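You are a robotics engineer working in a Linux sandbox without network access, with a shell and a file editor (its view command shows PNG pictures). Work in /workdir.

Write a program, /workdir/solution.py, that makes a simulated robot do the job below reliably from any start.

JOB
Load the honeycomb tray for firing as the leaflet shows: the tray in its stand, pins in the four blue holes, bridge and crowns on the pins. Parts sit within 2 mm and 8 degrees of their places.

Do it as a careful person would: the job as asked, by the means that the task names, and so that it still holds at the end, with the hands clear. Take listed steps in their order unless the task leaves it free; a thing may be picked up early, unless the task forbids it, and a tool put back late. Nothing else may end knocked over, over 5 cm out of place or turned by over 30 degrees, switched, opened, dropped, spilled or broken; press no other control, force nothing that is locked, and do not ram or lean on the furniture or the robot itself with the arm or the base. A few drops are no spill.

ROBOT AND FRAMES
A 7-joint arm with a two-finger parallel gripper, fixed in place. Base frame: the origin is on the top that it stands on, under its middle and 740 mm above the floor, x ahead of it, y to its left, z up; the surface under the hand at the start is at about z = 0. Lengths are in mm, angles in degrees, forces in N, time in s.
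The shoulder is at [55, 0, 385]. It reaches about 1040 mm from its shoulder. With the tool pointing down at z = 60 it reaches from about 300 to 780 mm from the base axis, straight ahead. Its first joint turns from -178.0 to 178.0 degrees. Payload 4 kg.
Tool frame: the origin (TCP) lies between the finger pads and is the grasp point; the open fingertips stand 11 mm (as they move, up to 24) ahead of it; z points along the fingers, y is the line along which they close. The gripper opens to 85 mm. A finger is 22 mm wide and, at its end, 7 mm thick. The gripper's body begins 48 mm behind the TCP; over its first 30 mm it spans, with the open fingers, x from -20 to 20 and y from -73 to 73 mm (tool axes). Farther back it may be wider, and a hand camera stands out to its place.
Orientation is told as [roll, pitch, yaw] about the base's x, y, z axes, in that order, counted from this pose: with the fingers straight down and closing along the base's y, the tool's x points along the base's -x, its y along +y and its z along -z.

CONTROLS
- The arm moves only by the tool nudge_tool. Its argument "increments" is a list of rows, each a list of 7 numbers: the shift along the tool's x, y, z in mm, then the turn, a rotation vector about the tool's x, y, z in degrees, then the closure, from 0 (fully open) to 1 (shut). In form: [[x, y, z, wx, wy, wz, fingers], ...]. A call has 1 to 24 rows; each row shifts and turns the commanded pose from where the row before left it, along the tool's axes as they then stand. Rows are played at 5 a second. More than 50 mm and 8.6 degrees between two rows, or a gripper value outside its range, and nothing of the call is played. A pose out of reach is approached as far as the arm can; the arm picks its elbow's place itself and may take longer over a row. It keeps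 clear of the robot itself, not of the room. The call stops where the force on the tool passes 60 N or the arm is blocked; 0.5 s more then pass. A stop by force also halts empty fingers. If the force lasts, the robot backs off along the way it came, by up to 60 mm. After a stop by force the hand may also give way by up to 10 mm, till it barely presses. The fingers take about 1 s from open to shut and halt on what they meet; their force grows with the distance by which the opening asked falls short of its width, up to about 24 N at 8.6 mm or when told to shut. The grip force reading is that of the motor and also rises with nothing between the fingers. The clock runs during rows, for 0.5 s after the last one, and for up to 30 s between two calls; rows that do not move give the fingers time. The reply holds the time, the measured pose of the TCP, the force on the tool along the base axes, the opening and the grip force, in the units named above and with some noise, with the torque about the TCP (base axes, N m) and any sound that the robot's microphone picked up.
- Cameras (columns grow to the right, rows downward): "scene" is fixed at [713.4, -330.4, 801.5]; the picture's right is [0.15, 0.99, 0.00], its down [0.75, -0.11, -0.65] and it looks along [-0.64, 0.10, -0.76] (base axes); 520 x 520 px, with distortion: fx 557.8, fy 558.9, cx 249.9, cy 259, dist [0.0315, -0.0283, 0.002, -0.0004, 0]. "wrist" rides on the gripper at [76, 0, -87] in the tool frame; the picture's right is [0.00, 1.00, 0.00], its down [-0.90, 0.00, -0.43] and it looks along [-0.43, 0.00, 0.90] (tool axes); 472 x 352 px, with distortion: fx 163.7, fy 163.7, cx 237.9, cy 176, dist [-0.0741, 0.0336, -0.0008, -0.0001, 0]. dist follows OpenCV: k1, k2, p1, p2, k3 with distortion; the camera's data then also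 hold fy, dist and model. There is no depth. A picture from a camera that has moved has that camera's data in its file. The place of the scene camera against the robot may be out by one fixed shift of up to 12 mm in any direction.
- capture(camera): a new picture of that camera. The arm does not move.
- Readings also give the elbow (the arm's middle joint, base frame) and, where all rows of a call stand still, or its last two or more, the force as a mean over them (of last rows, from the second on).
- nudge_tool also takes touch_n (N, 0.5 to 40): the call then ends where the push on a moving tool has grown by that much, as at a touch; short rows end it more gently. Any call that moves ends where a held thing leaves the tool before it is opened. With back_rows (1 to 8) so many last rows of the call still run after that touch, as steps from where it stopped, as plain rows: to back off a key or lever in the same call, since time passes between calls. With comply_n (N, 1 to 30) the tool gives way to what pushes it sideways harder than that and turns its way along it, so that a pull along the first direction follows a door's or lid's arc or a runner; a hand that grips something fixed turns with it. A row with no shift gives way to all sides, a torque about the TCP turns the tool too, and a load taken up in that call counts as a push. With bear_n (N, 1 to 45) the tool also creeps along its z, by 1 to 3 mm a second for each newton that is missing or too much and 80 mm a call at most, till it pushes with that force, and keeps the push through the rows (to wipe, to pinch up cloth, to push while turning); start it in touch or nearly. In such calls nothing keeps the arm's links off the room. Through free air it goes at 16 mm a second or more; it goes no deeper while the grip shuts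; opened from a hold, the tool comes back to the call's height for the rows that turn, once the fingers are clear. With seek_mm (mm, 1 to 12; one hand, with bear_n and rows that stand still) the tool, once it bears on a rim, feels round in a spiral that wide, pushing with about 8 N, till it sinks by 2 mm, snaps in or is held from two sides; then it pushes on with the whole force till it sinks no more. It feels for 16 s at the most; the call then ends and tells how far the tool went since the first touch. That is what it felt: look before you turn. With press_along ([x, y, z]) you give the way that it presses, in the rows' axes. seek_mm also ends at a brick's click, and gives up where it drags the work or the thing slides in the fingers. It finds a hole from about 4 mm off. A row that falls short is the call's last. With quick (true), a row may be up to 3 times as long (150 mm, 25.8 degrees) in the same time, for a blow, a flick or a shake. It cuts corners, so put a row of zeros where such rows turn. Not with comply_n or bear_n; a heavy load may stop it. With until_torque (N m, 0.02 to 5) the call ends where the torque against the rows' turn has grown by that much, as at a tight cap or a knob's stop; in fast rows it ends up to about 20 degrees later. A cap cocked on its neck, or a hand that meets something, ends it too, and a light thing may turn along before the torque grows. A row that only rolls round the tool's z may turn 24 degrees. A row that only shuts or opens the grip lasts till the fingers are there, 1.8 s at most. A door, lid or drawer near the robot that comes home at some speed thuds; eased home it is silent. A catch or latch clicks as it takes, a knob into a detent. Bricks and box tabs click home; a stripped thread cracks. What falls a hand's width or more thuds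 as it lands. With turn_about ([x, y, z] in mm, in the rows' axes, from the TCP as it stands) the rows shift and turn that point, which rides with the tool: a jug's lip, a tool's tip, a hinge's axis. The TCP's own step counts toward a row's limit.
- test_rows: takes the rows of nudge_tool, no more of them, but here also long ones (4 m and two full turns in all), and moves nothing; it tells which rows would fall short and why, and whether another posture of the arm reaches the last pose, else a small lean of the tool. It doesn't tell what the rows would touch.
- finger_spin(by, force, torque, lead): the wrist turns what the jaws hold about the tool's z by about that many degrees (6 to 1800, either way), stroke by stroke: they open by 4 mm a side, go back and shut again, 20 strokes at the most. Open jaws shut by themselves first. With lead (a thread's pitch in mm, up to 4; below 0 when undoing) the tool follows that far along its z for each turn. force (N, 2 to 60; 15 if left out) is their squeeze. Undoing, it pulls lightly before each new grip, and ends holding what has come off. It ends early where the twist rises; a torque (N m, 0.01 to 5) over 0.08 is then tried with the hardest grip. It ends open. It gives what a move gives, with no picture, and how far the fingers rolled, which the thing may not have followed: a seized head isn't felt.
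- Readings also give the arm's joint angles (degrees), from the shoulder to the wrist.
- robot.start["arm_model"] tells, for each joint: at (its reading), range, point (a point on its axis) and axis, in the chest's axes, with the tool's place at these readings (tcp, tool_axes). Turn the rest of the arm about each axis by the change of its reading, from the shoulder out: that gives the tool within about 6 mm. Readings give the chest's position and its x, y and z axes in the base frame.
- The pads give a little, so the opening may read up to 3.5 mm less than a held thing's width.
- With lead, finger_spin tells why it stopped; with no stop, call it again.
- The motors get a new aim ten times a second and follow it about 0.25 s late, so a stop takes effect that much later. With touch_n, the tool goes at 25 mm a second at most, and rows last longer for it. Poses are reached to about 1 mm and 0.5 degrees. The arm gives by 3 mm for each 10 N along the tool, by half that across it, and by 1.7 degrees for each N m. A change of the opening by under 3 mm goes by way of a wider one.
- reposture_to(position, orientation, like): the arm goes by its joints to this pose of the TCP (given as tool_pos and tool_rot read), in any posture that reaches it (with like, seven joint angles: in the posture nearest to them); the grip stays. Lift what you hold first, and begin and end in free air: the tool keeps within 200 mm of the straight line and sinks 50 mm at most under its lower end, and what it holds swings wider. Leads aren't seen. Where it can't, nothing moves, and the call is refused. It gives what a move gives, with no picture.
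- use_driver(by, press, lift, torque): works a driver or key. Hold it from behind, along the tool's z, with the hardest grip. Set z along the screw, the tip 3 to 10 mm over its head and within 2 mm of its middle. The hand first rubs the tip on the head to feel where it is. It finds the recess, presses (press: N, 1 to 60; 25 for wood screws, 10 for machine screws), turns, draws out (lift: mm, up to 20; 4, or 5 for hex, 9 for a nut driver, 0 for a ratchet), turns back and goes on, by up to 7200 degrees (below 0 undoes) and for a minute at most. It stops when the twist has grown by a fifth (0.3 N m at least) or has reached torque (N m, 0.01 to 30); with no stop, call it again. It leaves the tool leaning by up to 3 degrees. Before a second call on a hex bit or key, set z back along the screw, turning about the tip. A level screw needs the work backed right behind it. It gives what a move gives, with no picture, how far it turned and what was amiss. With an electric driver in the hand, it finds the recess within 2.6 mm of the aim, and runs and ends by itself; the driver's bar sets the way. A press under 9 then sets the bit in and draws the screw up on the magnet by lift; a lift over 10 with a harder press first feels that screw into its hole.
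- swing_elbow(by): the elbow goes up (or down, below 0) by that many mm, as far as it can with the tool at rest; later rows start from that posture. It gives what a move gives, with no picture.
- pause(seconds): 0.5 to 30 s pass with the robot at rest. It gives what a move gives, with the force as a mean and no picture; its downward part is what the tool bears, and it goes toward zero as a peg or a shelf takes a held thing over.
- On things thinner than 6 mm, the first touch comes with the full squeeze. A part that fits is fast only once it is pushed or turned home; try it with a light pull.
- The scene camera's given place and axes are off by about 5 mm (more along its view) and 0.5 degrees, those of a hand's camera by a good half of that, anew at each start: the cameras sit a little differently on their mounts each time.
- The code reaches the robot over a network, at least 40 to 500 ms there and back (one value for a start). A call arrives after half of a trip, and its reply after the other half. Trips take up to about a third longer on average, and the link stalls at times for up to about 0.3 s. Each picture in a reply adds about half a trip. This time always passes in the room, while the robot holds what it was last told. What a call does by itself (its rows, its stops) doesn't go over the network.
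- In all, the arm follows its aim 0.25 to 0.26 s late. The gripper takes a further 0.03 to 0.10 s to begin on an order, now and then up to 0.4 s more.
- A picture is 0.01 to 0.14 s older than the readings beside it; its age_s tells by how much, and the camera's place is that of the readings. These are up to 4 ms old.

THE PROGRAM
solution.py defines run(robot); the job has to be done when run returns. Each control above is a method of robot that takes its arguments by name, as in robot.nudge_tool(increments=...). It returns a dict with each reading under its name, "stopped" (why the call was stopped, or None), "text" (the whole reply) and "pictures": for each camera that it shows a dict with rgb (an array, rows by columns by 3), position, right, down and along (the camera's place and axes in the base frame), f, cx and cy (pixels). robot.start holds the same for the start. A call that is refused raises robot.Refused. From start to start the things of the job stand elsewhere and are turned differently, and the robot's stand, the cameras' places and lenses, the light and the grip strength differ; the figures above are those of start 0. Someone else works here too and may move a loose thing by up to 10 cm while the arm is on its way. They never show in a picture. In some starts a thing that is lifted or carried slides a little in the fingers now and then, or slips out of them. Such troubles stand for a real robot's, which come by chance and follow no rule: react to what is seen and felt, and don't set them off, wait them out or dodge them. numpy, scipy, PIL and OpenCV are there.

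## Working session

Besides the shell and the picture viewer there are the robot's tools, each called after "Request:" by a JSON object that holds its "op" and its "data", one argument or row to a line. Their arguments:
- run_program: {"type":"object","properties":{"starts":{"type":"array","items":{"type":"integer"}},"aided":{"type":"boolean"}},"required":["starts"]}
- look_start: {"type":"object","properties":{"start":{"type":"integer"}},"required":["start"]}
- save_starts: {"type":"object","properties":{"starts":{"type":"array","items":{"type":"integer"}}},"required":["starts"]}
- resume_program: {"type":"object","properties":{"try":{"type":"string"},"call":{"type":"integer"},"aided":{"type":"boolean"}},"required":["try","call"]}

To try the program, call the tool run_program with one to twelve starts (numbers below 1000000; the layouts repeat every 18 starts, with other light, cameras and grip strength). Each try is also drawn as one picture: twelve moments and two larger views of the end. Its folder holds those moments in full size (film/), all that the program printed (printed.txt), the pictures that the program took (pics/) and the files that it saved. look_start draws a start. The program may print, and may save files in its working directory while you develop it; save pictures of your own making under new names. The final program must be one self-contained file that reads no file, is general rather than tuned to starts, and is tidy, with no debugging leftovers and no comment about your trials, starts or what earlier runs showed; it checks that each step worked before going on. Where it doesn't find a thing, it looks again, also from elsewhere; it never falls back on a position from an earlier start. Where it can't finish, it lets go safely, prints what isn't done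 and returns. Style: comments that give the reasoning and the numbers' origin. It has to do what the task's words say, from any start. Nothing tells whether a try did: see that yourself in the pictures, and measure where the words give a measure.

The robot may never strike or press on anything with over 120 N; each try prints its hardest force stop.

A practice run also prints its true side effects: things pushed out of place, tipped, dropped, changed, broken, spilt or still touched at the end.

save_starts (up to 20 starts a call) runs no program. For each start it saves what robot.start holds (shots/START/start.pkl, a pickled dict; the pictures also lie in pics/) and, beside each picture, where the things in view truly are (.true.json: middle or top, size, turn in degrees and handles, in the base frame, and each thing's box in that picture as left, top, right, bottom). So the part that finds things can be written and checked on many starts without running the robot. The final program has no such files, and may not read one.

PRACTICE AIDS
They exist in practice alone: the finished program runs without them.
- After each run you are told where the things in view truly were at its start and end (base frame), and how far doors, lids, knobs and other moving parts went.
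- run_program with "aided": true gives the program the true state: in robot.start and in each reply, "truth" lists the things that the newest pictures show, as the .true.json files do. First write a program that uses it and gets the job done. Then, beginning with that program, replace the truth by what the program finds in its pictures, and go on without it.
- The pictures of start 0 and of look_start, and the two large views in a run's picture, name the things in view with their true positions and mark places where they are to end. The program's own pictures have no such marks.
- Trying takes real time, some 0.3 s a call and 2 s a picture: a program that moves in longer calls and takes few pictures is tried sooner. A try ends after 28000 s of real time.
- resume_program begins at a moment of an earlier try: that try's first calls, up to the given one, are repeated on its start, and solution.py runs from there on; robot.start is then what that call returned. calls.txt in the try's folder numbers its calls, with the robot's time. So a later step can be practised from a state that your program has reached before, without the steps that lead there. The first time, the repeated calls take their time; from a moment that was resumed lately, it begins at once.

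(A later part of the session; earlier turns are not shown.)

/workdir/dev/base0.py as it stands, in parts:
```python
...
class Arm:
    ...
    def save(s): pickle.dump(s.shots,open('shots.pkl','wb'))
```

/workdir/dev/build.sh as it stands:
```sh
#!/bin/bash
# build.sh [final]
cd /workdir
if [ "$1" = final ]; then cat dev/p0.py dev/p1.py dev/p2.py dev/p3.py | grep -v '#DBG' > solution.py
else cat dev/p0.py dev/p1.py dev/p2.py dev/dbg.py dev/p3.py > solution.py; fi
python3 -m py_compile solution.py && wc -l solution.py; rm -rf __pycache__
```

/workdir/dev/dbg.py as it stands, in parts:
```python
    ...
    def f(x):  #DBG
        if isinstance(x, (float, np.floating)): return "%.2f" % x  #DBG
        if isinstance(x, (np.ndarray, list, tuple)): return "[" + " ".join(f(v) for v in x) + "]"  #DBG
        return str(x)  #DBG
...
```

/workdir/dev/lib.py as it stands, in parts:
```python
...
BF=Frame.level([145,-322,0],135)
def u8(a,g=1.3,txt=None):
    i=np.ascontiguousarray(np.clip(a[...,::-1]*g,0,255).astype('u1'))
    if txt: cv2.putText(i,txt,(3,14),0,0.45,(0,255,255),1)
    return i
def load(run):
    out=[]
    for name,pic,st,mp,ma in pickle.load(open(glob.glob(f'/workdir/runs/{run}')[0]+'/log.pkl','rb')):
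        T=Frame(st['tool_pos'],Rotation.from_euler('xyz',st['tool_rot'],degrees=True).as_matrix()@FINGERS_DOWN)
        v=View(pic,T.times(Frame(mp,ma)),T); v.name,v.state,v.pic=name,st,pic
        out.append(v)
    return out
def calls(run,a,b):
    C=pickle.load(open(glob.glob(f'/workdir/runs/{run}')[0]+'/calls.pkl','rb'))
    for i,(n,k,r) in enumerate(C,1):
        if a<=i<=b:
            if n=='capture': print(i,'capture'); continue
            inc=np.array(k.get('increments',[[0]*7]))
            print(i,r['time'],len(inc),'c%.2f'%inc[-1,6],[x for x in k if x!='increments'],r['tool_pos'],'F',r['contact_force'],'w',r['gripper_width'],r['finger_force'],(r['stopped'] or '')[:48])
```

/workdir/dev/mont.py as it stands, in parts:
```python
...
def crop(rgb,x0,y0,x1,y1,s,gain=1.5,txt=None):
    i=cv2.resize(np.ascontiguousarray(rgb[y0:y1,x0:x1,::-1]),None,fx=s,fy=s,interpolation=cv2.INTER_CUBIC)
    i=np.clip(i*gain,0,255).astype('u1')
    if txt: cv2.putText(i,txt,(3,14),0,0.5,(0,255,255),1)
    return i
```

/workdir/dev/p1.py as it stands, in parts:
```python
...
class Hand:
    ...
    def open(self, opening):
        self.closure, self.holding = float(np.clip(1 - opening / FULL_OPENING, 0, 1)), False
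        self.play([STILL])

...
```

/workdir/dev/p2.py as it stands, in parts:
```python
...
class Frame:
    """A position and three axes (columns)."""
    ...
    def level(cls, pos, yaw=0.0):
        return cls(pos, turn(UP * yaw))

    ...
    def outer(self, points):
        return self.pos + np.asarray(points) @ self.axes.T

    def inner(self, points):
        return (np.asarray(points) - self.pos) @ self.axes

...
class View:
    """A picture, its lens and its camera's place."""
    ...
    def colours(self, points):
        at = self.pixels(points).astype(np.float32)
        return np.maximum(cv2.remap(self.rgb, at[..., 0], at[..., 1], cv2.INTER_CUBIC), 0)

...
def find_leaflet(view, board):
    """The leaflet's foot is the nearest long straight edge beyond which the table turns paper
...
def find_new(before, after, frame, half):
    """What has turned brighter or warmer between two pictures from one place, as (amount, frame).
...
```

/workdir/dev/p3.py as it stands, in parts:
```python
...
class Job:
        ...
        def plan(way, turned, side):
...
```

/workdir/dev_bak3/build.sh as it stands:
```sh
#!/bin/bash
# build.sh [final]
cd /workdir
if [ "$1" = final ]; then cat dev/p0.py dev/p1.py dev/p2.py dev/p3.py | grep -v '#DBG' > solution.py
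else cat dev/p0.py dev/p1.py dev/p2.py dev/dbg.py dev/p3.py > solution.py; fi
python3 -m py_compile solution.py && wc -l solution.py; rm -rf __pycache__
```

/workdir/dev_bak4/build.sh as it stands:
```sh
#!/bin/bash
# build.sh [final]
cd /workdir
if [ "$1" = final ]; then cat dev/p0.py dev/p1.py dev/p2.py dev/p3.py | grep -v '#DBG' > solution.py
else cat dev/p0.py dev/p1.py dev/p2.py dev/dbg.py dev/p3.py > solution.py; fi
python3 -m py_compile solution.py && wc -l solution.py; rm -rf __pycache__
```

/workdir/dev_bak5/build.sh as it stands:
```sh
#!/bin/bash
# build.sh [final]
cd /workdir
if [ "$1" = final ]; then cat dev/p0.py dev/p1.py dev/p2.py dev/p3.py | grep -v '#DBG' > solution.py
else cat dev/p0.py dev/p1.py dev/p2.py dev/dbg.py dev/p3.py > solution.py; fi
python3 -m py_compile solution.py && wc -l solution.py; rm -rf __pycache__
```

```bash
cd /workdir && cut -c1-170 runs/036_start115/say.txt | grep -v "^mount" | head -90; python3 - <<'E'
import pickle,numpy as np
C=pickle.load(open('/workdir/runs/036_start115/calls.pkl','rb'))
for i,(n,k,r) in enumerate(C,1):
    if n=='nudge_tool' and k['increments'][0][6]>0.97 : print(i,len(k['increments']),{a:b for a,b in k.items() if a not in('increments','comply_n')},r['time'],r['tool_pos'],r['gripper_width'],r['finger_force'],r['contact_force'],(r['stopped'] or '')[:40])
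E
```

```text
board [149.54 -336.38 6.00] 135.00 0.74
board [149.67 -320.83 6.00] 134.50 0.66
leaflet [[28.98 156.34 -6.00] 124.00]
tray? wrist [248.02 -239.36 16.00] 0.66
   mount [1] [76.80 -0.10 -87.50] [0.00 0.00 0.00] tray [245.98 -239.33 16.14] -140.32 [-0.27 -0.44 0.00]
   mount [2] [75.00 1.79 -86.63] [-0.00 0.05 0.02] tray [243.26 -238.38 14.56] -140.24 [0.08 0.31 -0.00]
   mount [3] [74.95 1.50 -86.30] [-0.02 0.18 -0.09] tray [243.12 -238.34 14.30] -140.06 [0.02 0.39 -0.00]
   mount [4] [74.95 1.71 -84.22] [-0.03 0.14 -0.17] tray [243.13 -238.33 12.23] -140.00 [-0.20 -0.26 0.00]
seated? None 0.33
   pocket [[144.95 -321.59 24.70] 134.81 [0.83 1.00 -0.19 0.10]]
   pocket [[144.92 -321.85 24.70] 135.03 [0.80 1.00 -0.32 0.11]]
holders [pin [[-85.67 34.60 32.00] [-117.47 34.56 32.00] [-149.32 34.74 32.00] [-181.71 34.76 32.00]]] [crown [[90.33 34.71 18.50] [130.53 34.70 18.50]]] [bridge [[110.52
grasp [0 0] 9.70
   mount [5] [74.70 1.61 -83.92] [0.06 0.24 -0.28] tray [243.06 -238.38 12.08] -139.85 [-0.29 -0.28 0.00]
RETRY the tray is not seen between the fingers [243.80 -239.30 20.70] [-11.38 -128.34 20.70]
   mount [5 1] [74.70 1.61 -83.92] [0.06 0.24 -0.28] tray [311.93 -300.70 12.23] -140.18 [-0.40 0.64 0.00]
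   mount [5 2] [74.98 1.63 -83.99] [-0.07 0.26 -0.34] tray [311.85 -300.31 12.06] -140.00 [-0.11 0.24 0.00]
   mount [5 3] [75.05 1.85 -83.96] [-0.07 0.21 -0.39] tray [311.97 -300.31 12.03] -139.99 [-0.09 0.15 0.00]
   mount [5 4] [75.11 1.86 -83.84] [-0.09 0.19 -0.35] tray [311.94 -300.34 11.80] -140.02 [-0.27 -0.32 0.00]
seated? [-102.79 -133.35 -23.20] 0.42
   pocket [[144.87 -321.82 24.70] 134.97 [0.81 1.00 -0.27 0.12]]
   pocket [[145.02 -321.78 24.70] 135.21 [0.81 1.00 -0.33 0.12]]
grasp [0 0] 9.70
   mount [5 5] [75.11 1.80 -83.79] [-0.09 0.20 -0.34] tray [311.94 -300.36 11.81] -140.03 [-0.19 -0.30 0.00]
tray gripped 56.00 31.20 [0.51 0.03 -0.68] [-0.20 0.80 1.00]
in hand [-1.06 -0.15 9.07] [-0.89 0.12 8.59]
tray down [-0.28 -0.65 3.02] [-1.00 0.50 0.50]
   mount [5 5 1] [75.11 1.80 -83.79] [-0.09 0.20 -0.34] tray [145.05 -321.24 34.00] 134.77 [0.79 0.57 -0.00]
   mount [5 5 2] [75.04 1.61 -83.78] [-0.06 0.26 -0.33] tray [145.15 -321.36 33.95] 134.81 [0.28 0.35 -0.00]
   mount [5 5 3] [75.02 1.66 -83.78] [-0.06 0.24 -0.33] tray [145.15 -321.38 33.87] 134.79 [0.27 0.37 -0.00]
   mount [5 5 4] [75.03 1.55 -83.99] [-0.06 0.26 -0.30] tray [145.05 -321.38 34.29] 134.79 [-0.19 -0.08 0.00]
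seated? [0.22 -0.37 -0.71] 0.21
inspect [0.00 0.00 0.00 0.00] [-0.47 0.11 0.00] -0.12 0.09
pin [-85.90 34.63 32.00] [0.14 -0.19 -0.00] 0.00
gripped 5.00 28.40 [0.00 -0.34 33.30] [-1.10 0.20 -0.50] [[-45.00 0]]
over [1.13 -0.29 2.92]
down [0.67 0.05 -7.48] [0.40 -0.60 0.50] 5.00
inspect [1.00 0.00 0.00 0.00] [-0.43 -0.11 0.00] 0.23 0.10
pin [-117.80 34.39 32.00] [0.35 -0.11 -0.00] 0.00
gripped 4.70 28.90 [-0.80 -0.32 34.60] [0.20 -0.20 0.40] [[-45.00 0]]
over [0.41 -0.09 2.61]
down [0.31 -0.09 -7.29] [0.70 0.10 1.00] 4.70
inspect [1.00 1.00 0.00 0.00] [-0.24 -0.26 0.00] 0.18 0.13
pin [-149.66 35.03 32.00] [0.04 -0.46 -0.00] 0.00
gripped 5.00 28.20 [-0.03 0.37 33.40] [-0.50 -0.70 -0.30] [[-45.00 0]]
RETRY it slipped out of the fingers [226.40 -452.70 95.70] [-149.98 34.86 95.70]
inspect [1.00 1.00 0.00 0.00] [-0.34 -0.39 0.00] 0.22 0.12
pin [-149.33 34.37 32.00] [0.27 0.26 0.00] 0.00
gripped 5.00 28.50 [0.70 -1.00 33.39] [1.20 -0.50 0.40] [[-48.00 0]]
over [-0.18 -0.03 2.42]
down [-0.43 0.01 -7.68] [0.50 0.10 1.00] 5.00
inspect [1.00 1.00 1.00 0.00] [0.08 -0.02 0.00] -0.02 0.13
pin [-181.45 34.37 32.00] [0.08 0.46 0.00] 0.00
gripped 4.70 28.20 [0.21 -0.64 33.81] [0.90 0.00 0.00] [[-45.00 0]]
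over [0.20 0.15 2.11]
down [0.10 -0.25 -7.39] [0.40 -0.10 1.50] 4.70
inspect [1.00 1.00 1.00 1.00] [-0.34 -0.10 0.00] -0.12 0.15
bridge [110.58 -25.24 18.50] [-0.20 -0.11 0.00] 1.11
gripped 9.90 21.20 [-0.60 -0.17 21.80] [0.40 -1.10 0.30] [[137.00 1]]
over [0.23 0.29 2.49]
down [0.33 -0.71 -5.71] [0.10 1.00 1.00] 9.90
inspect [2.00 2.00 1.00 1.00] [-0.56 0.13 0.00] -0.07 0.15
crown [90.23 34.65 18.50] [0.11 -0.02 0.00] -12.85
gripped 9.00 21.10 [-0.55 0.26 20.80] [-0.80 0.10 -0.80] [[134.00 1]]
over [0.32 -0.31 3.01]
down [0.41 -0.21 -5.49] [-0.50 0.00 2.30] 9.00
inspect [2.00 2.00 2.00 1.00] [-0.38 0.13 0.00] -0.05 0.16
crown [130.19 34.97 18.50] [0.04 -0.43 0.00] 4.42
gripped 9.60 20.60 [-0.08 0.27 22.22] [-0.20 0.40 -0.20] [[135.00 0]]
over [0.19 -0.14 2.91]
down [0.71 -0.17 -5.39] [0.10 -1.10 1.20] 9.60
inspect [2.00 2.00 2.00 2.00] [-0.67 0.17 0.00] -0.07 0.20
98 1 {} 173.3 [181.3, -407.1, 40.3] 5.0 28.4 [-1.1, 0.2, -0.5] 
99 4 {'touch_n': 4} 174.8 [181.4, -406.6, 52.6] 5.0 28.9 [0.3, 1.0, 0.0] 
100 4 {} 176.2 [181.4, -406.8, 94.6] 5.0 28.7 [-0.4, -0.7, -0.3] 
101 5 {} 178.0 [129.5, -325.6, 94.5] 5.0 28.4 [-0.1, -0.2, 0.2] 
102 2 {} 179.0 [128.1, -325.6, 94.1] 5.0 28.1 [0.1, -0.1, 0.0] 
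103 9 {'touch_n': 4} 181.4 [127.8, -325.4, 70.2] 5.0 28.3 [-0.1, 0.6, 0.4] 
104 2 {} 182.4 [129.6, -325.8, 69.8] 5.0 28.5 [0.5, 0.1, -0.2] 
105 2 {} 183.4 [128.3, -325.8, 69.9] 5.0 28.1 [-0.4, -0.4, 0.1] 
106 2 {} 184.5 [127.7, -325.9, 70.7] 5.0 28.3 [-0.6, 0.5, 0.8] 
107 2 {} 185.5 [129.6, -326.3, 70.5] 5.0 28.5 [-0.5, -0.1, 0.1] 
108 9 {'touch_n': 4} 188.0 [129.1, -326.0, 60.1] 5.0 27.8 [0.4, -0.6, 0.5] stopped in row 9: the force on the tool 
124 1 {} 208.3 [204.4, -430.4, 41.6] 4.7 28.9 [0.2, -0.2, 0.4] 
125 4 {'touch_n': 4} 209.7 [204.5, -430.2, 53.7] 4.7 28.1 [-0.4, 0.0, -0.2] 
126 4 {} 211.1 [204.5, -429.6, 94.0] 4.7 28.9 [0.0, -0.1, -0.3] 
127 5 {} 212.7 [139.8, -340.1, 95.6] 4.7 28.9 [1.4, 0.6, -0.4] 
128 2 {} 213.8 [142.5, -338.9, 95.0] 4.7 28.5 [0.3, -0.6, -0.5] 
129 8 {'touch_n': 4} 216.0 [142.3, -339.1, 71.5] 4.7 28.4 [1.0, -0.1, 1.2] 
130 9 {'touch_n': 4} 218.3 [142.2, -339.1, 61.6] 4.7 28.6 [0.7, 0.1, 1.0] stopped in row 9: the force on the tool 
142 1 {} 234.4 [226.3, -452.4, 40.4] 5.0 28.2 [-0.5, -0.7, -0.3] 
143 4 {'touch_n': 4} 235.8 [226.1, -452.4, 53.0] 5.0 28.1 [0.3, -0.4, 0.0] 
144 4 {} 237.3 [226.4, -452.7, 95.7] 0.1 24.6 [-0.5, -0.3, -0.6] 
158 1 {} 257.9 [225.5, -452.1, 40.4] 5.0 28.5 [1.2, -0.5, 0.4] 
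159 4 {'touch_n': 4} 259.4 [226.0, -451.3, 51.9] 5.0 28.2 [-0.4, -0.4, -1.1] 
160 4 {} 260.8 [226.0, -451.3, 95.0] 5.0 28.5 [0.2, -0.5, -0.1] 
161 7 {} 262.8 [145.4, -299.1, 93.3] 5.0 28.5 [-0.2, 0.2, -1.1] 
162 8 {'touch_n': 4} 265.0 [145.9, -298.9, 70.4] 5.0 27.8 [0.7, -0.7, 1.1] 
163 2 {} 266.0 [144.8, -300.0, 70.1] 5.0 28.7 [0.7, 0.3, 0.1] 
164 9 {'touch_n': 4} 268.4 [144.6, -300.0, 60.0] 5.0 28.1 [0.5, 0.1, 1.0] stopped in row 9: the force on the tool 
177 1 {} 285.9 [248.1, -474.7, 40.8] 4.7 28.2 [0.9, 0.0, 0.0] 
178 4 {'touch_n': 4} 287.5 [248.2, -474.6, 53.1] 4.7 28.4 [0.6, 0.0, 0.1] 
179 4 {} 288.9 [248.5, -474.4, 95.3] 4.7 28.0 [-0.1, -0.3, -0.3] 
180 7 {} 290.9 [166.4, -321.0, 93.8] 4.7 28.3 [0.0, -0.5, -0.5] 
181 8 {'touch_n': 4} 293.1 [166.5, -321.4, 70.1] 4.7 28.7 [1.3, -0.9, -0.2] 
182 2 {} 294.2 [166.6, -321.1, 70.2] 4.7 28.5 [-0.2, -0.1, 0.6] 
183 9 {'touch_n': 4} 296.6 [166.5, -321.5, 60.7] 4.7 28.3 [0.4, -0.1, 1.5] stopped in row 9: the force on the tool 
```

```bash
cd /workdir && bash dev/build.sh final && cmp solution.py final_v2.py && echo same
```

```text
1404 solution.py
same
```

Request:
{"op": "run_program", "data": {
  "starts": [124,125,126,127,128,129,130,131,132,133,134,135]
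}}

```text
start 124: the program ran to its end; ended at 314 s after 203 calls; force stops 0; side effects: none; picture: runs/037_start124/film.png
truly, at the start (base frame, mm): honeycomb tray middle [314.0, -420.0, 13.0], turned -74.0 degrees; firing pin middle [226.0, -452.0, 20.0], turned -45.0 degrees; firing pin middle [204.0, -430.0, 20.0], turned -45.0 degrees; firing pin middle [181.0, -407.0, 20.0], turned -45.0 degrees; firing pin middle [249.0, -475.0, 20.0], turned -45.0 degrees; unglazed crown middle [57.0, -283.0, 19.0], turned 135.0 degrees; unglazed crown middle [29.0, -254.0, 19.0], turned 135.0 degrees; porcelain bridge middle [85.0, -226.0, 19.0], turned 135.0 degrees
truly, at the end (base frame, mm): honeycomb tray middle [146.0, -322.0, 29.0], turned 135.0 degrees; firing pin middle [146.0, -301.0, 40.0], turned -45.0 degrees; firing pin middle [141.0, -339.0, 40.0], turned -46.0 degrees; firing pin middle [129.0, -326.0, 40.0], turned -46.0 degrees; firing pin middle [167.0, -322.0, 40.0], turned -44.0 degrees; unglazed crown middle [146.0, -301.0, 51.0], turned 134.0 degrees; unglazed crown middle [167.0, -322.0, 51.0], turned 134.0 degrees; porcelain bridge middle [135.0, -333.0, 51.0], turned 136.0 degrees; steel tray stand middle [145.0, -322.0, 16.0], turned 135.0 degrees; firing board middle [145.0, -322.0, 10.0], turned 135.0 degrees; leaflet middle [-50.0, -523.0, 133.0], turned 141.0 degrees

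start 125: the program ran to its end; ended at 351 s after 218 calls; force stops 0; side effects: none; picture: runs/037_start125/film.png
truly, at the start (base frame, mm): honeycomb tray middle [327.0, -456.0, 10.0], turned -51.0 degrees; firing pin middle [226.0, -452.0, 20.0], turned -45.0 degrees; firing pin middle [204.0, -430.0, 20.0], turned -45.0 degrees; firing pin middle [181.0, -407.0, 20.0], turned -45.0 degrees; firing pin middle [249.0, -475.0, 20.0], turned -45.0 degrees; unglazed crown middle [57.0, -283.0, 19.0], turned 135.0 degrees; unglazed crown middle [29.0, -254.0, 19.0], turned 135.0 degrees; porcelain bridge middle [85.0, -226.0, 19.0], turned 135.0 degrees; steel tray stand middle [145.0, -322.0, 16.0], turned 135.0 degrees; firing board middle [145.0, -322.0, 10.0], turned 135.0 degrees; leaflet middle [-49.0, -489.0, 133.0], turned 127.0 degrees
truly, at the end (base frame, mm): honeycomb tray middle [145.0, -322.0, 29.0], turned 135.0 degrees; firing pin middle [146.0, -300.0, 40.0], turned -45.0 degrees; firing pin middle [142.0, -339.0, 40.0], turned -45.0 degrees; firing pin middle [167.0, -322.0, 40.0], turned -45.0 degrees; unglazed crown middle [146.0, -301.0, 51.0], turned 135.0 degrees; unglazed crown middle [167.0, -322.0, 51.0], turned 134.0 degrees; porcelain bridge middle [135.0, -332.0, 51.0], turned 136.0 degrees; steel tray stand middle [145.0, -322.0, 16.0], turned 135.0 degrees; firing board middle [145.0, -322.0, 10.0], turned 135.0 degrees; leaflet middle [-49.0, -489.0, 133.0], turned 127.0 degrees

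start 126: the program ran to its end; ended at 369 s after 219 calls; force stops 0; side effects: none; picture: runs/037_start126/film.png
truly, at the start (base frame, mm): honeycomb tray middle [226.0, -206.0, 7.0], turned -5.0 degrees; unglazed crown middle [57.0, -283.0, 19.0], turned 135.0 degrees; unglazed crown middle [29.0, -254.0, 19.0], turned 135.0 degrees; porcelain bridge middle [85.0, -226.0, 19.0], turned 135.0 degrees; leaflet middle [-29.0, -507.0, 133.0], turned 133.0 degrees; steel tray stand middle [145.0, -322.0, 16.0], turned 135.0 degrees; firing board middle [145.0, -322.0, 10.0], turned 135.0 degrees
truly, at the end (base frame, mm): honeycomb tray middle [145.0, -322.0, 29.0], turned 135.0 degrees; unglazed crown middle [145.0, -300.0, 51.0], turned 135.0 degrees; unglazed crown middle [167.0, -322.0, 51.0], turned 134.0 degrees; porcelain bridge middle [134.0, -332.0, 51.0], turned 136.0 degrees; steel tray stand middle [145.0, -322.0, 16.0], turned 135.0 degrees; firing board middle [145.0, -322.0, 10.0], turned 135.0 degrees; leaflet middle [-29.0, -507.0, 133.0], turned 133.0 degrees

start 127: the program ran to its end; ended at 435 s after 223 calls; force stops 0; side effects: none; picture: runs/037_start127/film.png
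truly, at the start (base frame, mm): honeycomb tray middle [358.0, -341.0, 7.0], turned -13.0 degrees; firing pin middle [226.0, -452.0, 20.0], turned -45.0 degrees; firing pin middle [204.0, -430.0, 20.0], turned -45.0 degrees; firing pin middle [181.0, -407.0, 20.0], turned -45.0 degrees; firing pin middle [249.0, -475.0, 20.0], turned -45.0 degrees; unglazed crown middle [57.0, -283.0, 19.0], turned 135.0 degrees; unglazed crown middle [29.0, -254.0, 19.0], turned 135.0 degrees; porcelain bridge middle [85.0, -226.0, 19.0], turned 135.0 degrees; steel tray stand middle [145.0, -322.0, 16.0], turned 135.0 degrees; firing board middle [145.0, -322.0, 10.0], turned 135.0 degrees; leaflet middle [-138.0, -420.0, 133.0], turned 141.0 degrees
truly, at the end (base frame, mm): honeycomb tray middle [145.0, -322.0, 29.0], turned 135.0 degrees; firing pin middle [145.0, -301.0, 40.0], turned -45.0 degrees; unglazed crown middle [146.0, -301.0, 51.0], turned 135.0 degrees; unglazed crown middle [167.0, -322.0, 51.0], turned 136.0 degrees; porcelain bridge middle [134.0, -332.0, 51.0], turned 136.0 degrees; steel tray stand middle [145.0, -322.0, 16.0], turned 135.0 degrees; firing board middle [145.0, -322.0, 10.0], turned 135.0 degrees; leaflet middle [-138.0, -420.0, 133.0], turned 141.0 degrees

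start 128: the program ran to its end; ended at 313 s after 205 calls; force stops 0; side effects: none; picture: runs/037_start128/film.png
truly, at the start (base frame, mm): honeycomb tray middle [212.0, -525.0, 10.0], turned 37.0 degrees; firing pin middle [226.0, -452.0, 20.0], turned -45.0 degrees; firing pin middle [204.0, -430.0, 20.0], turned -45.0 degrees; firing pin middle [181.0, -407.0, 20.0], turned -45.0 degrees; firing pin middle [249.0, -475.0, 20.0], turned -45.0 degrees; unglazed crown middle [57.0, -283.0, 19.0], turned 135.0 degrees; unglazed crown middle [29.0, -254.0, 19.0], turned 135.0 degrees; porcelain bridge middle [85.0, -226.0, 19.0], turned 135.0 degrees; steel tray stand middle [145.0, -322.0, 16.0], turned 135.0 degrees; firing board middle [145.0, -322.0, 10.0], turned 135.0 degrees; folded teal shirt middle [470.0, -652.0, 29.0], turned 136.0 degrees; folded teal shirt middle [467.0, -659.0, 9.0], turned 134.0 degrees
truly, at the end (base frame, mm): honeycomb tray middle [145.0, -322.0, 29.0], turned 135.0 degrees; unglazed crown middle [145.0, -301.0, 51.0], turned 135.0 degrees; unglazed crown middle [166.0, -322.0, 51.0], turned 135.0 degrees; porcelain bridge middle [134.0, -332.0, 51.0], turned 136.0 degrees; steel tray stand middle [145.0, -322.0, 16.0], turned 135.0 degrees; firing board middle [145.0, -322.0, 10.0], turned 135.0 degrees; leaflet middle [-74.0, -487.0, 133.0], turned 135.0 degrees

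start 129: the program ran to its end; ended at 357 s after 205 calls; force stops 0; side effects: none; picture: runs/037_start129/film.png
truly, at the start (base frame, mm): honeycomb tray middle [315.0, -431.0, 13.0], turned -8.0 degrees; firing pin middle [226.0, -453.0, 20.0], turned -45.0 degrees; firing pin middle [204.0, -430.0, 20.0], turned -45.0 degrees; firing pin middle [181.0, -407.0, 20.0], turned -45.0 degrees; firing pin middle [249.0, -475.0, 20.0], turned -45.0 degrees; unglazed crown middle [57.0, -283.0, 19.0], turned 135.0 degrees; unglazed crown middle [28.0, -254.0, 19.0], turned 135.0 degrees; porcelain bridge middle [85.0, -226.0, 19.0], turned 135.0 degrees; steel tray stand middle [145.0, -322.0, 16.0], turned 135.0 degrees; firing board middle [145.0, -322.0, 10.0], turned 135.0 degrees; leaflet middle [-117.0, -452.0, 133.0], turned 127.0 degrees; folded teal shirt middle [470.0, -652.0, 29.0], turned 136.0 degrees
truly, at the end (base frame, mm): honeycomb tray middle [145.0, -321.0, 29.0], turned 135.0 degrees; unglazed crown middle [145.0, -300.0, 51.0], turned 135.0 degrees; unglazed crown middle [166.0, -321.0, 51.0], turned 134.0 degrees; porcelain bridge middle [135.0, -332.0, 51.0], turned 136.0 degrees; steel tray stand middle [145.0, -322.0, 16.0], turned 135.0 degrees; firing board middle [145.0, -322.0, 10.0], turned 135.0 degrees; leaflet middle [-117.0, -452.0, 133.0], turned 127.0 degrees

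start 130: the program ran to its end; ended at 618 s after 416 calls; force stops 0; side effects: none; picture: runs/037_start130/film.png
truly, at the start (base frame, mm): honeycomb tray middle [199.0, -198.0, 7.0], turned -11.0 degrees; firing pin middle [226.0, -452.0, 20.0], turned -45.0 degrees; firing pin middle [204.0, -430.0, 20.0], turned -45.0 degrees; firing pin middle [181.0, -407.0, 20.0], turned -45.0 degrees; firing pin middle [249.0, -475.0, 20.0], turned -45.0 degrees; unglazed crown middle [57.0, -283.0, 19.0], turned 135.0 degrees; unglazed crown middle [29.0, -254.0, 19.0], turned 135.0 degrees; porcelain bridge middle [85.0, -226.0, 19.0], turned 135.0 degrees; leaflet middle [-48.0, -476.0, 133.0], turned 147.0 degrees; steel tray stand middle [145.0, -322.0, 16.0], turned 135.0 degrees; firing board middle [145.0, -322.0, 10.0], turned 135.0 degrees
truly, at the end (base frame, mm): honeycomb tray middle [145.0, -322.0, 29.0], turned 135.0 degrees; firing pin middle [145.0, -301.0, 40.0], turned -45.0 degrees; firing pin middle [141.0, -339.0, 40.0], turned -45.0 degrees; firing pin middle [128.0, -326.0, 40.0], turned -45.0 degrees; firing pin middle [205.0, -522.0, 3.0], turned -48.0 degrees; unglazed crown middle [57.0, -283.0, 19.0], turned 135.0 degrees; unglazed crown middle [29.0, -254.0, 19.0], turned 135.0 degrees; porcelain bridge middle [85.0, -226.0, 19.0], turned 135.0 degrees; steel tray stand middle [145.0, -322.0, 16.0], turned 135.0 degrees; firing board middle [145.0, -322.0, 10.0], turned 135.0 degrees; leaflet middle [-48.0, -476.0, 133.0], turned 147.0 degrees; folded teal shirt middle [470.0, -652.0, 29.0], turned 136.0 degrees
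A step failed: it slipped out of the fingers.
A step failed: a pin was not found.
A step failed: a pin was not found.
A step failed: a pin was not found.
A step failed: a pin was not found.
A step failed: a pin was not found.
A step failed: a pin was not found.
A step failed: a pin was not found.
A step failed: a pin was not found.
Stopped: a pin was not found. Not in place: pin, bridge, crown, crown.

start 131: the program ran to its end; ended at 521 s after 271 calls; force stops 0; side effects: none; picture: runs/037_start131/film.png
truly, at the start (base frame, mm): honeycomb tray middle [26.0, -378.0, 7.0], turned 66.0 degrees; firing pin middle [226.0, -453.0, 20.0], turned -45.0 degrees; firing pin middle [204.0, -430.0, 20.0], turned -45.0 degrees; firing pin middle [181.0, -407.0, 20.0], turned -45.0 degrees; firing pin middle [249.0, -475.0, 20.0], turned -45.0 degrees; unglazed crown middle [57.0, -283.0, 19.0], turned 135.0 degrees; unglazed crown middle [28.0, -254.0, 19.0], turned 135.0 degrees; porcelain bridge middle [85.0, -226.0, 19.0], turned 135.0 degrees; steel tray stand middle [145.0, -322.0, 16.0], turned 135.0 degrees; firing board middle [145.0, -322.0, 10.0], turned 135.0 degrees; folded teal shirt middle [470.0, -652.0, 29.0], turned 136.0 degrees; folded teal shirt middle [467.0, -659.0, 9.0], turned 134.0 degrees; leaflet middle [-63.0, -513.0, 133.0], turned 138.0 degrees
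truly, at the end (base frame, mm): honeycomb tray middle [145.0, -321.0, 29.0], turned 135.0 degrees; unglazed crown middle [146.0, -300.0, 51.0], turned 135.0 degrees; unglazed crown middle [167.0, -322.0, 51.0], turned 133.0 degrees; porcelain bridge middle [135.0, -332.0, 51.0], turned 137.0 degrees; steel tray stand middle [145.0, -322.0, 16.0], turned 135.0 degrees; firing board middle [145.0, -322.0, 10.0], turned 135.0 degrees; leaflet middle [-63.0, -513.0, 133.0], turned 138.0 degrees
A step failed: the tray does not sit in the pocket.
A step failed: it slipped out of the fingers.

start 132: the program ran to its end; ended at 376 s after 221 calls; force stops 0; side effects: none; picture: runs/037_start132/film.png
truly, at the start (base frame, mm): honeycomb tray middle [121.0, -442.0, 10.0], turned -143.0 degrees; firing pin middle [226.0, -452.0, 20.0], turned -45.0 degrees; firing pin middle [204.0, -430.0, 20.0], turned -45.0 degrees; firing pin middle [181.0, -407.0, 20.0], turned -45.0 degrees; firing pin middle [249.0, -475.0, 20.0], turned -45.0 degrees; unglazed crown middle [57.0, -283.0, 19.0], turned 135.0 degrees; unglazed crown middle [29.0, -254.0, 19.0], turned 135.0 degrees; porcelain bridge middle [85.0, -226.0, 19.0], turned 135.0 degrees; leaflet middle [-65.0, -493.0, 133.0], turned 130.0 degrees; steel tray stand middle [145.0, -322.0, 16.0], turned 135.0 degrees; firing board middle [145.0, -322.0, 10.0], turned 135.0 degrees
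truly, at the end (base frame, mm): honeycomb tray middle [145.0, -322.0, 29.0], turned 135.0 degrees; unglazed crown middle [145.0, -301.0, 51.0], turned 135.0 degrees; unglazed crown middle [166.0, -322.0, 51.0], turned 135.0 degrees; porcelain bridge middle [134.0, -333.0, 51.0], turned 136.0 degrees; steel tray stand middle [145.0, -322.0, 16.0], turned 135.0 degrees; firing board middle [145.0, -322.0, 10.0], turned 135.0 degrees; leaflet middle [-65.0, -493.0, 133.0], turned 130.0 degrees

start 133: the program ran to its end; ended at 444 s after 239 calls; force stops 0; side effects: none; picture: runs/037_start133/film.png
truly, at the start (base frame, mm): honeycomb tray middle [243.0, -238.0, 7.0], turned -140.0 degrees; firing pin middle [226.0, -452.0, 20.0], turned -45.0 degrees; firing pin middle [204.0, -430.0, 20.0], turned -45.0 degrees; firing pin middle [181.0, -407.0, 20.0], turned -45.0 degrees; firing pin middle [249.0, -475.0, 20.0], turned -45.0 degrees; unglazed crown middle [57.0, -283.0, 19.0], turned 135.0 degrees; unglazed crown middle [29.0, -254.0, 19.0], turned 135.0 degrees; porcelain bridge middle [85.0, -226.0, 19.0], turned 135.0 degrees
truly, at the end (base frame, mm): honeycomb tray middle [145.0, -321.0, 29.0], turned 135.0 degrees; unglazed crown middle [145.0, -301.0, 51.0], turned 134.0 degrees; unglazed crown middle [167.0, -322.0, 51.0], turned 135.0 degrees; porcelain bridge middle [134.0, -332.0, 51.0], turned 136.0 degrees; steel tray stand middle [145.0, -322.0, 16.0], turned 135.0 degrees; firing board middle [145.0, -322.0, 10.0], turned 135.0 degrees; leaflet middle [-47.0, -490.0, 133.0], turned 125.0 degrees
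A step failed: it does not come free.
Fetching a fallen bridge.

start 134: the program ran to its end; ended at 306 s after 203 calls; force stops 0; side effects: none; picture: runs/037_start134/film.png
truly, at the start (base frame, mm): honeycomb tray middle [325.0, -423.0, 13.0], turned 128.0 degrees; firing pin middle [226.0, -452.0, 20.0], turned -45.0 degrees; firing pin middle [204.0, -430.0, 20.0], turned -45.0 degrees; firing pin middle [181.0, -407.0, 20.0], turned -45.0 degrees; firing pin middle [249.0, -475.0, 20.0], turned -45.0 degrees; unglazed crown middle [57.0, -283.0, 19.0], turned 135.0 degrees; unglazed crown middle [29.0, -254.0, 19.0], turned 135.0 degrees; porcelain bridge middle [85.0, -226.0, 19.0], turned 135.0 degrees; folded teal shirt middle [470.0, -652.0, 29.0], turned 136.0 degrees; folded teal shirt middle [467.0, -659.0, 9.0], turned 134.0 degrees; steel tray stand middle [145.0, -322.0, 16.0], turned 135.0 degrees; firing board middle [145.0, -322.0, 10.0], turned 135.0 degrees
truly, at the end (base frame, mm): honeycomb tray middle [145.0, -322.0, 29.0], turned 135.0 degrees; unglazed crown middle [146.0, -301.0, 51.0], turned 134.0 degrees; unglazed crown middle [167.0, -322.0, 51.0], turned 134.0 degrees; porcelain bridge middle [135.0, -332.0, 51.0], turned 137.0 degrees; steel tray stand middle [145.0, -322.0, 16.0], turned 135.0 degrees; firing board middle [145.0, -322.0, 10.0], turned 135.0 degrees; leaflet middle [9.0, -524.0, 133.0], turned 129.0 degrees

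start 135: the program ran to its end; ended at 413 s after 218 calls; force stops 0; side effects: none; picture: runs/037_start135/film.png
truly, at the start (base frame, mm): honeycomb tray middle [263.0, -420.0, 13.0], turned -51.0 degrees; firing pin middle [204.0, -430.0, 20.0], turned -45.0 degrees; unglazed crown middle [57.0, -283.0, 19.0], turned 135.0 degrees; unglazed crown middle [28.0, -254.0, 19.0], turned 135.0 degrees; porcelain bridge middle [85.0, -226.0, 19.0], turned 135.0 degrees; steel tray stand middle [145.0, -322.0, 16.0], turned 135.0 degrees; firing board middle [145.0, -322.0, 10.0], turned 135.0 degrees; folded teal shirt middle [470.0, -652.0, 29.0], turned 136.0 degrees
truly, at the end (base frame, mm): honeycomb tray middle [145.0, -321.0, 29.0], turned 135.0 degrees; unglazed crown middle [146.0, -300.0, 51.0], turned 135.0 degrees; unglazed crown middle [167.0, -322.0, 51.0], turned 135.0 degrees; porcelain bridge middle [135.0, -332.0, 51.0], turned 137.0 degrees; steel tray stand middle [145.0, -322.0, 16.0], turned 135.0 degrees; firing board middle [145.0, -322.0, 10.0], turned 135.0 degrees; leaflet middle [-87.0, -471.0, 133.0], turned 145.0 degrees
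```

```bash
cd /workdir && cat dev/lib.py; python3 - <<'E'
import glob,json
fs=sorted(glob.glob('/workdir/runs/037_start130/pics/*_wrist.png'))
print([ (f.split('/')[-1][:3], [round(v) for v in json.load(open(f[:-3]+'json'))['position']]) for f in fs][14:44])
E
```

```text
import pickle,json,time,sys,glob
exec(open('/workdir/dev/p1.py').read()+open('/workdir/dev/p2.py').read())
exec(open('/workdir/dev/mont.py').read())
np.set_printoptions(precision=2,suppress=True,linewidth=170)
BF=Frame.level([145,-322,0],135)
def u8(a,g=1.3,txt=None):
    i=np.ascontiguousarray(np.clip(a[...,::-1]*g,0,255).astype('u1'))
    if txt: cv2.putText(i,txt,(3,14),0,0.45,(0,255,255),1)
    return i
def load(run):
    out=[]
    for name,pic,st,mp,ma in pickle.load(open(glob.glob(f'/workdir/runs/{run}')[0]+'/log.pkl','rb')):
        T=Frame(st['tool_pos'],Rotation.from_euler('xyz',st['tool_rot'],degrees=True).as_matrix()@FINGERS_DOWN)
        v=View(pic,T.times(Frame(mp,ma)),T); v.name,v.state,v.pic=name,st,pic
        out.append(v)
    return out
def calls(run,a,b):
    C=pickle.load(open(glob.glob(f'/workdir/runs/{run}')[0]+'/calls.pkl','rb'))
    for i,(n,k,r) in enumerate(C,1):
        if a<=i<=b:
            if n=='capture': print(i,'capture'); continue
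            inc=np.array(k.get('increments',[[0]*7]))
            print(i,r['time'],len(inc),'c%.2f'%inc[-1,6],[x for x in k if x!='increments'],r['tool_pos'],'F',r['contact_force'],'w',r['gripper_width'],r['finger_force'],(r['stopped'] or '')[:48])
[('052', [188, -365, 164]), ('082', [157, -360, 200]), ('086', [146, -321, 182]), ('090', [144, -322, 182]), ('092', [175, -426, 154]), ('096', [147, -321, 190]), ('099', [222, -396, 190]), ('103', [72, -245, 190]), ('106', [297, -470, 189]), ('109', [148, -321, 190]), ('112', [183, -406, 181]), ('130', [148, -322, 190]), ('132', [205, -431, 182]), ('151', [147, -320, 191]), ('153', [229, -452, 182]), ('172', [148, -320, 189]), ('174', [250, -476, 182]), ('186', [146, -322, 192]), ('188', [146, -324, 189]), ('191', [250, -475, 181]), ('195', [148, -322, 190]), ('198', [222, -394, 191]), ('202', [72, -245, 188]), ('205', [295, -470, 190]), ('207', [72, -242, 183]), ('209', [226, -396, 181]), ('211', [266, -438, 182]), ('214', [95, -263, 184]), ('216', [58, -229, 182]), ('218', [203, -375, 183])]
```

```bash
cd /workdir && cat > dev/t_130.py <<'E'
exec(open('/workdir/dev/lib.py').read())
def pv(run,n):
    f=glob.glob(f'/workdir/runs/{run}/pics/{n:03d}_wrist.png')[0]
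    j=json.load(open(f[:-3]+'json')); j['rgb']=cv2.imread(f)[...,::-1].copy(); return View(j)
if __name__=='__main__':
    b,a=pv('037_start130',106),pv('037_start130',205)
    plane=Frame.level([*(BF.outer([-210,0,0])[:2]),10],135)
    for amount,part in find_new(b,a,plane,(76.,230.)): print(round(amount,1),BF.inner(part.pos))
    p=lambda v:u8(v.plan(plane,(76.,230.),0.5))
    top=np.hstack([cv2.resize(u8(v.rgb),None,fx=1.3,fy=1.3) for v in (b,a)])
    pl=np.vstack([np.rot90(p(b)),np.rot90(p(a))])
    W=np.zeros((top.shape[0]+pl.shape[0],max(top.shape[1],pl.shape[1]),3),'u1')
    W[:top.shape[0],:top.shape[1]]=top; W[top.shape[0]:,:pl.shape[1]]=pl
    cv2.imwrite('/tmp/a.png',W)
E
python3 dev/t_130.py
```

```text
4.5 [-234.05 -217.22   10.  ]
9.4 [-186.97   89.92   10.  ]
```

View /tmp/a.png

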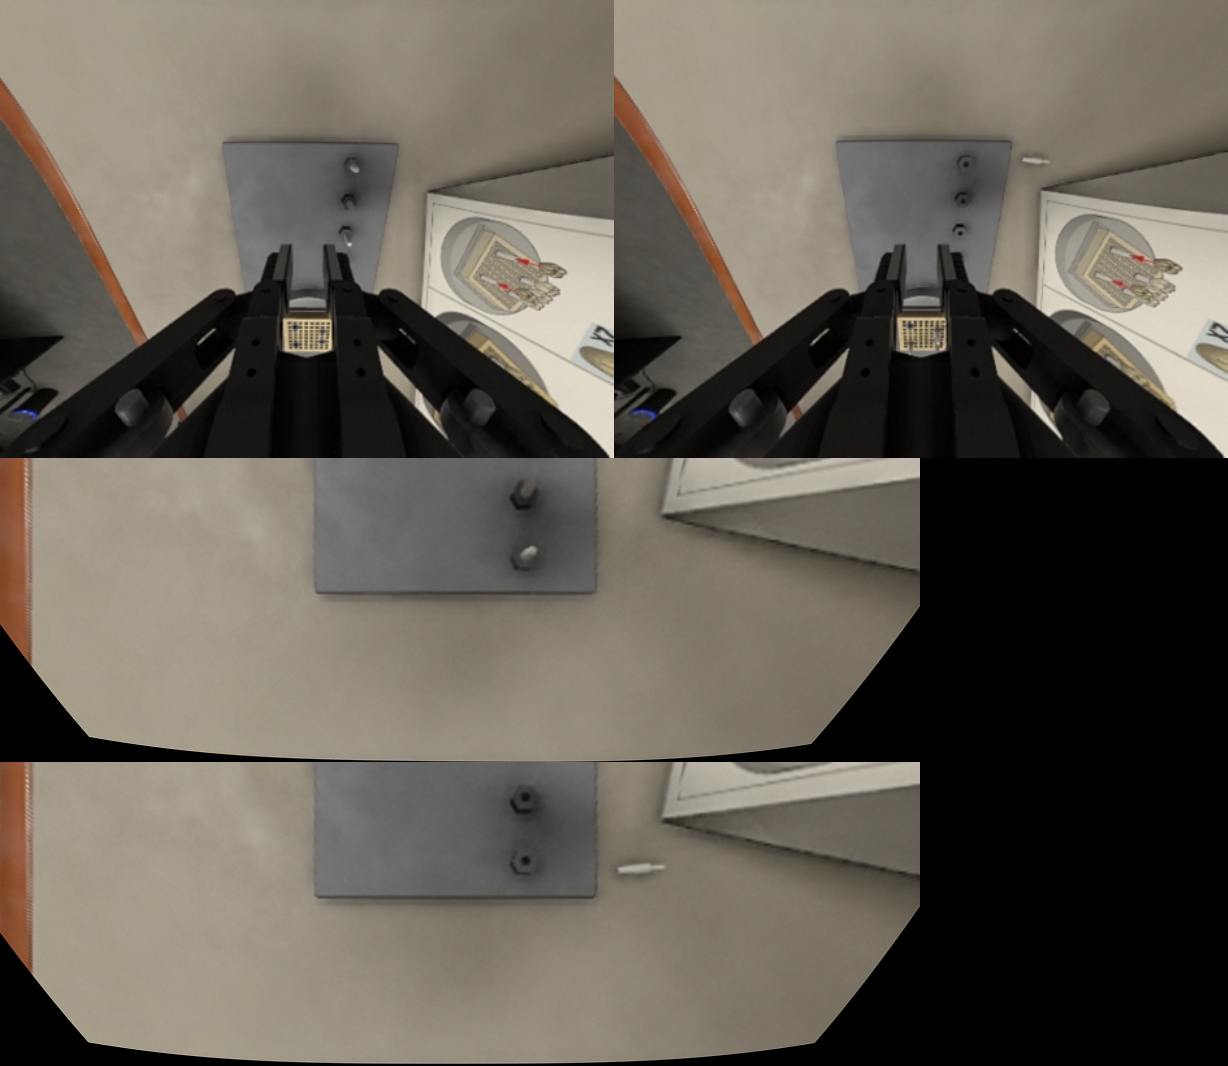

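```bash
cd /workdir && cat > dev/t_130b.py <<'E'
__name__='x'
exec(open('/workdir/dev/t_130.py').read())
import os
run='037_start130'
ns=[int(os.path.basename(f)[:3]) for f in sorted(glob.glob(f'runs/{run}/pics/*_wrist.png'))]
v=pv(run,ns[1]); board=Frame.level([145,-322,6],135)
L=find_leaflet(v,board); print(ns[1],BF.inner(L.pos),L.yaw,'pin in leaflet frame',L.inner([205,-522,3]))
b=pv(run,106)
plane=Frame.level([*(BF.outer([-210,0,0])[:2]),10],135)
for n in ns:
    a=pv(run,n)
    if n>106 and np.linalg.norm(a.camera.pos-b.camera.pos)<6:
        print(n,[(round(am,1),np.round(BF.inner(p.pos)[:2])) for am,p in find_new(b,a,plane,(76.,230.))])
a=pv(run,205)
print(a.colours(BF.outer([[[-184,y,3] for y in (92,99)]+[[x,99,3] for x in (-192,-189,-187,-185,-183,-181,-179,-176)]])).round())
print(json.load(open(glob.glob('shots/*/*scene.true.json')[0] if glob.glob('shots/*/*scene.true.json') else glob.glob('shots/*/pics/*scene.true.json')[0])).__repr__()[:100])
E
python3 dev/t_130b.py; grep -h -o '"name": "leaflet"[^}]*}' shots/0/pics/*scene.true.json shots/0/*scene.true.json 2>/dev/null | head -2; ls shots | head -30 | tr '\n' ' '
```

```text
5 [-28.48 134.01   0.  ] 147.0 pin in leaflet frame [-159.25   -1.94    3.  ]
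205 [(np.float32(4.5), array([-234., -217.])), (np.float32(9.4), array([-187.,   90.]))]
240 [(np.float32(15.0), array([-187.,   89.]))]
274 [(np.float32(13.6), array([-187.,   90.]))]
309 [(np.float32(10.0), array([-187.,   91.]))]
343 [(np.float32(12.8), array([-187.,   91.]))]
377 [(np.float32(12.4), array([-187.,   90.]))]
410 [(np.float32(15.4), array([-187.,   90.]))]
444 [(np.float32(12.4), array([-187.,   91.]))]
[[[ 93.  87.  79.]
  [101.  95.  87.]
  [ 89.  83.  73.]
  [ 76.  73.  65.]
  [109. 106.  99.]
  [122. 118. 110.]
  [ 81.  75.  67.]
  [ 88.  83.  73.]
  [ 91.  86.  75.]
  [ 93.  88.  77.]]]
{'time_s': 0.0, 'things': [{'name': 'honeycomb tray', 'centre': [315.0, -431.0, 13.0], 'size': [56.0
"name": "leaflet", "centre": [-29.0, -507.0, 133.0], "size": [420.0, 193.0, 265.0], "yaw": 133.0, "tilt": 0, "foot_top_z": [0.0, 265.0], "box": [-23, 71, 213, 356]}
0 1 10 11 12 13 14 15 16 17 2 3 4 5 6 7 8 9 
```

```bash
cd /workdir && cat > dev/t_m.py <<'E'
import glob,json,sys
from PIL import Image, ImageDraw
run,a,b=sys.argv[1],int(sys.argv[2]),int(sys.argv[3])
fs=[f for f in sorted(glob.glob(f'/workdir/runs/{run}/pics/*_wrist.png')) if a<=int(f.split('/')[-1][:3])<=b]
W=Image.new('RGB',(6*240,((len(fs)+5)//6)*240))
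for i,f in enumerate(fs):
    im=Image.open(f).crop((128,20,348,240)).resize((240,240),Image.BICUBIC).point(lambda v:min(255,int(v*1.3)))
    ImageDraw.Draw(im).text((3,3),f.split('/')[-1][:3]+' '+str([round(v) for v in json.load(open(f[:-3]+'json'))['position']]),fill=(255,255,0))
    W.paste(im,(i%6*240,i//6*240))
W.save('/tmp/m.png')
E
python3 dev/t_m.py 037_start131 30 125; cat dev/force.sh; cat dev/x_*drop*.py 2>/dev/null | head -5; ls dev
```

```text
#!/bin/bash
# force.sh pin crown bridge tray
cd /workdir; bash dev/build.sh
sed "s/__PIN__/$1/g;s/__CROWN__/$2/g;s/__BRIDGE__/$3/g;s/__TRAY__/$4/g" dev/x_force.py >> solution.py


# practice experiment: let go of parts on the way, to see how they land
RNG = np.random.default_rng()
def drop_put(self, in_hand, target, axes, depth):
base0.py
brief.sh
build.sh
collect.py
dbg.py
force.sh
lib.py
mont.py
n_find.py
p0.py
p1.py
p2.py
p3.py
plot.py
t_130.py
t_130b.py
t_arm.py
t_bias.py
t_coarse.py
t_cr.py
t_fallen.py
t_find.py
t_j.py
t_m.py
t_new.py
t_new2.py
t_pin.py
t_pose.py
t_pose2.py
t_sight.py
t_small.py
t_state.py
t_steps.py
t_trace.py
t_via.py
t_way.py
v0.py
x_data.py
x_drop.py
x_force.py
x_gauge.py
x_lean.py
x_near.py
x_touch.py
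```

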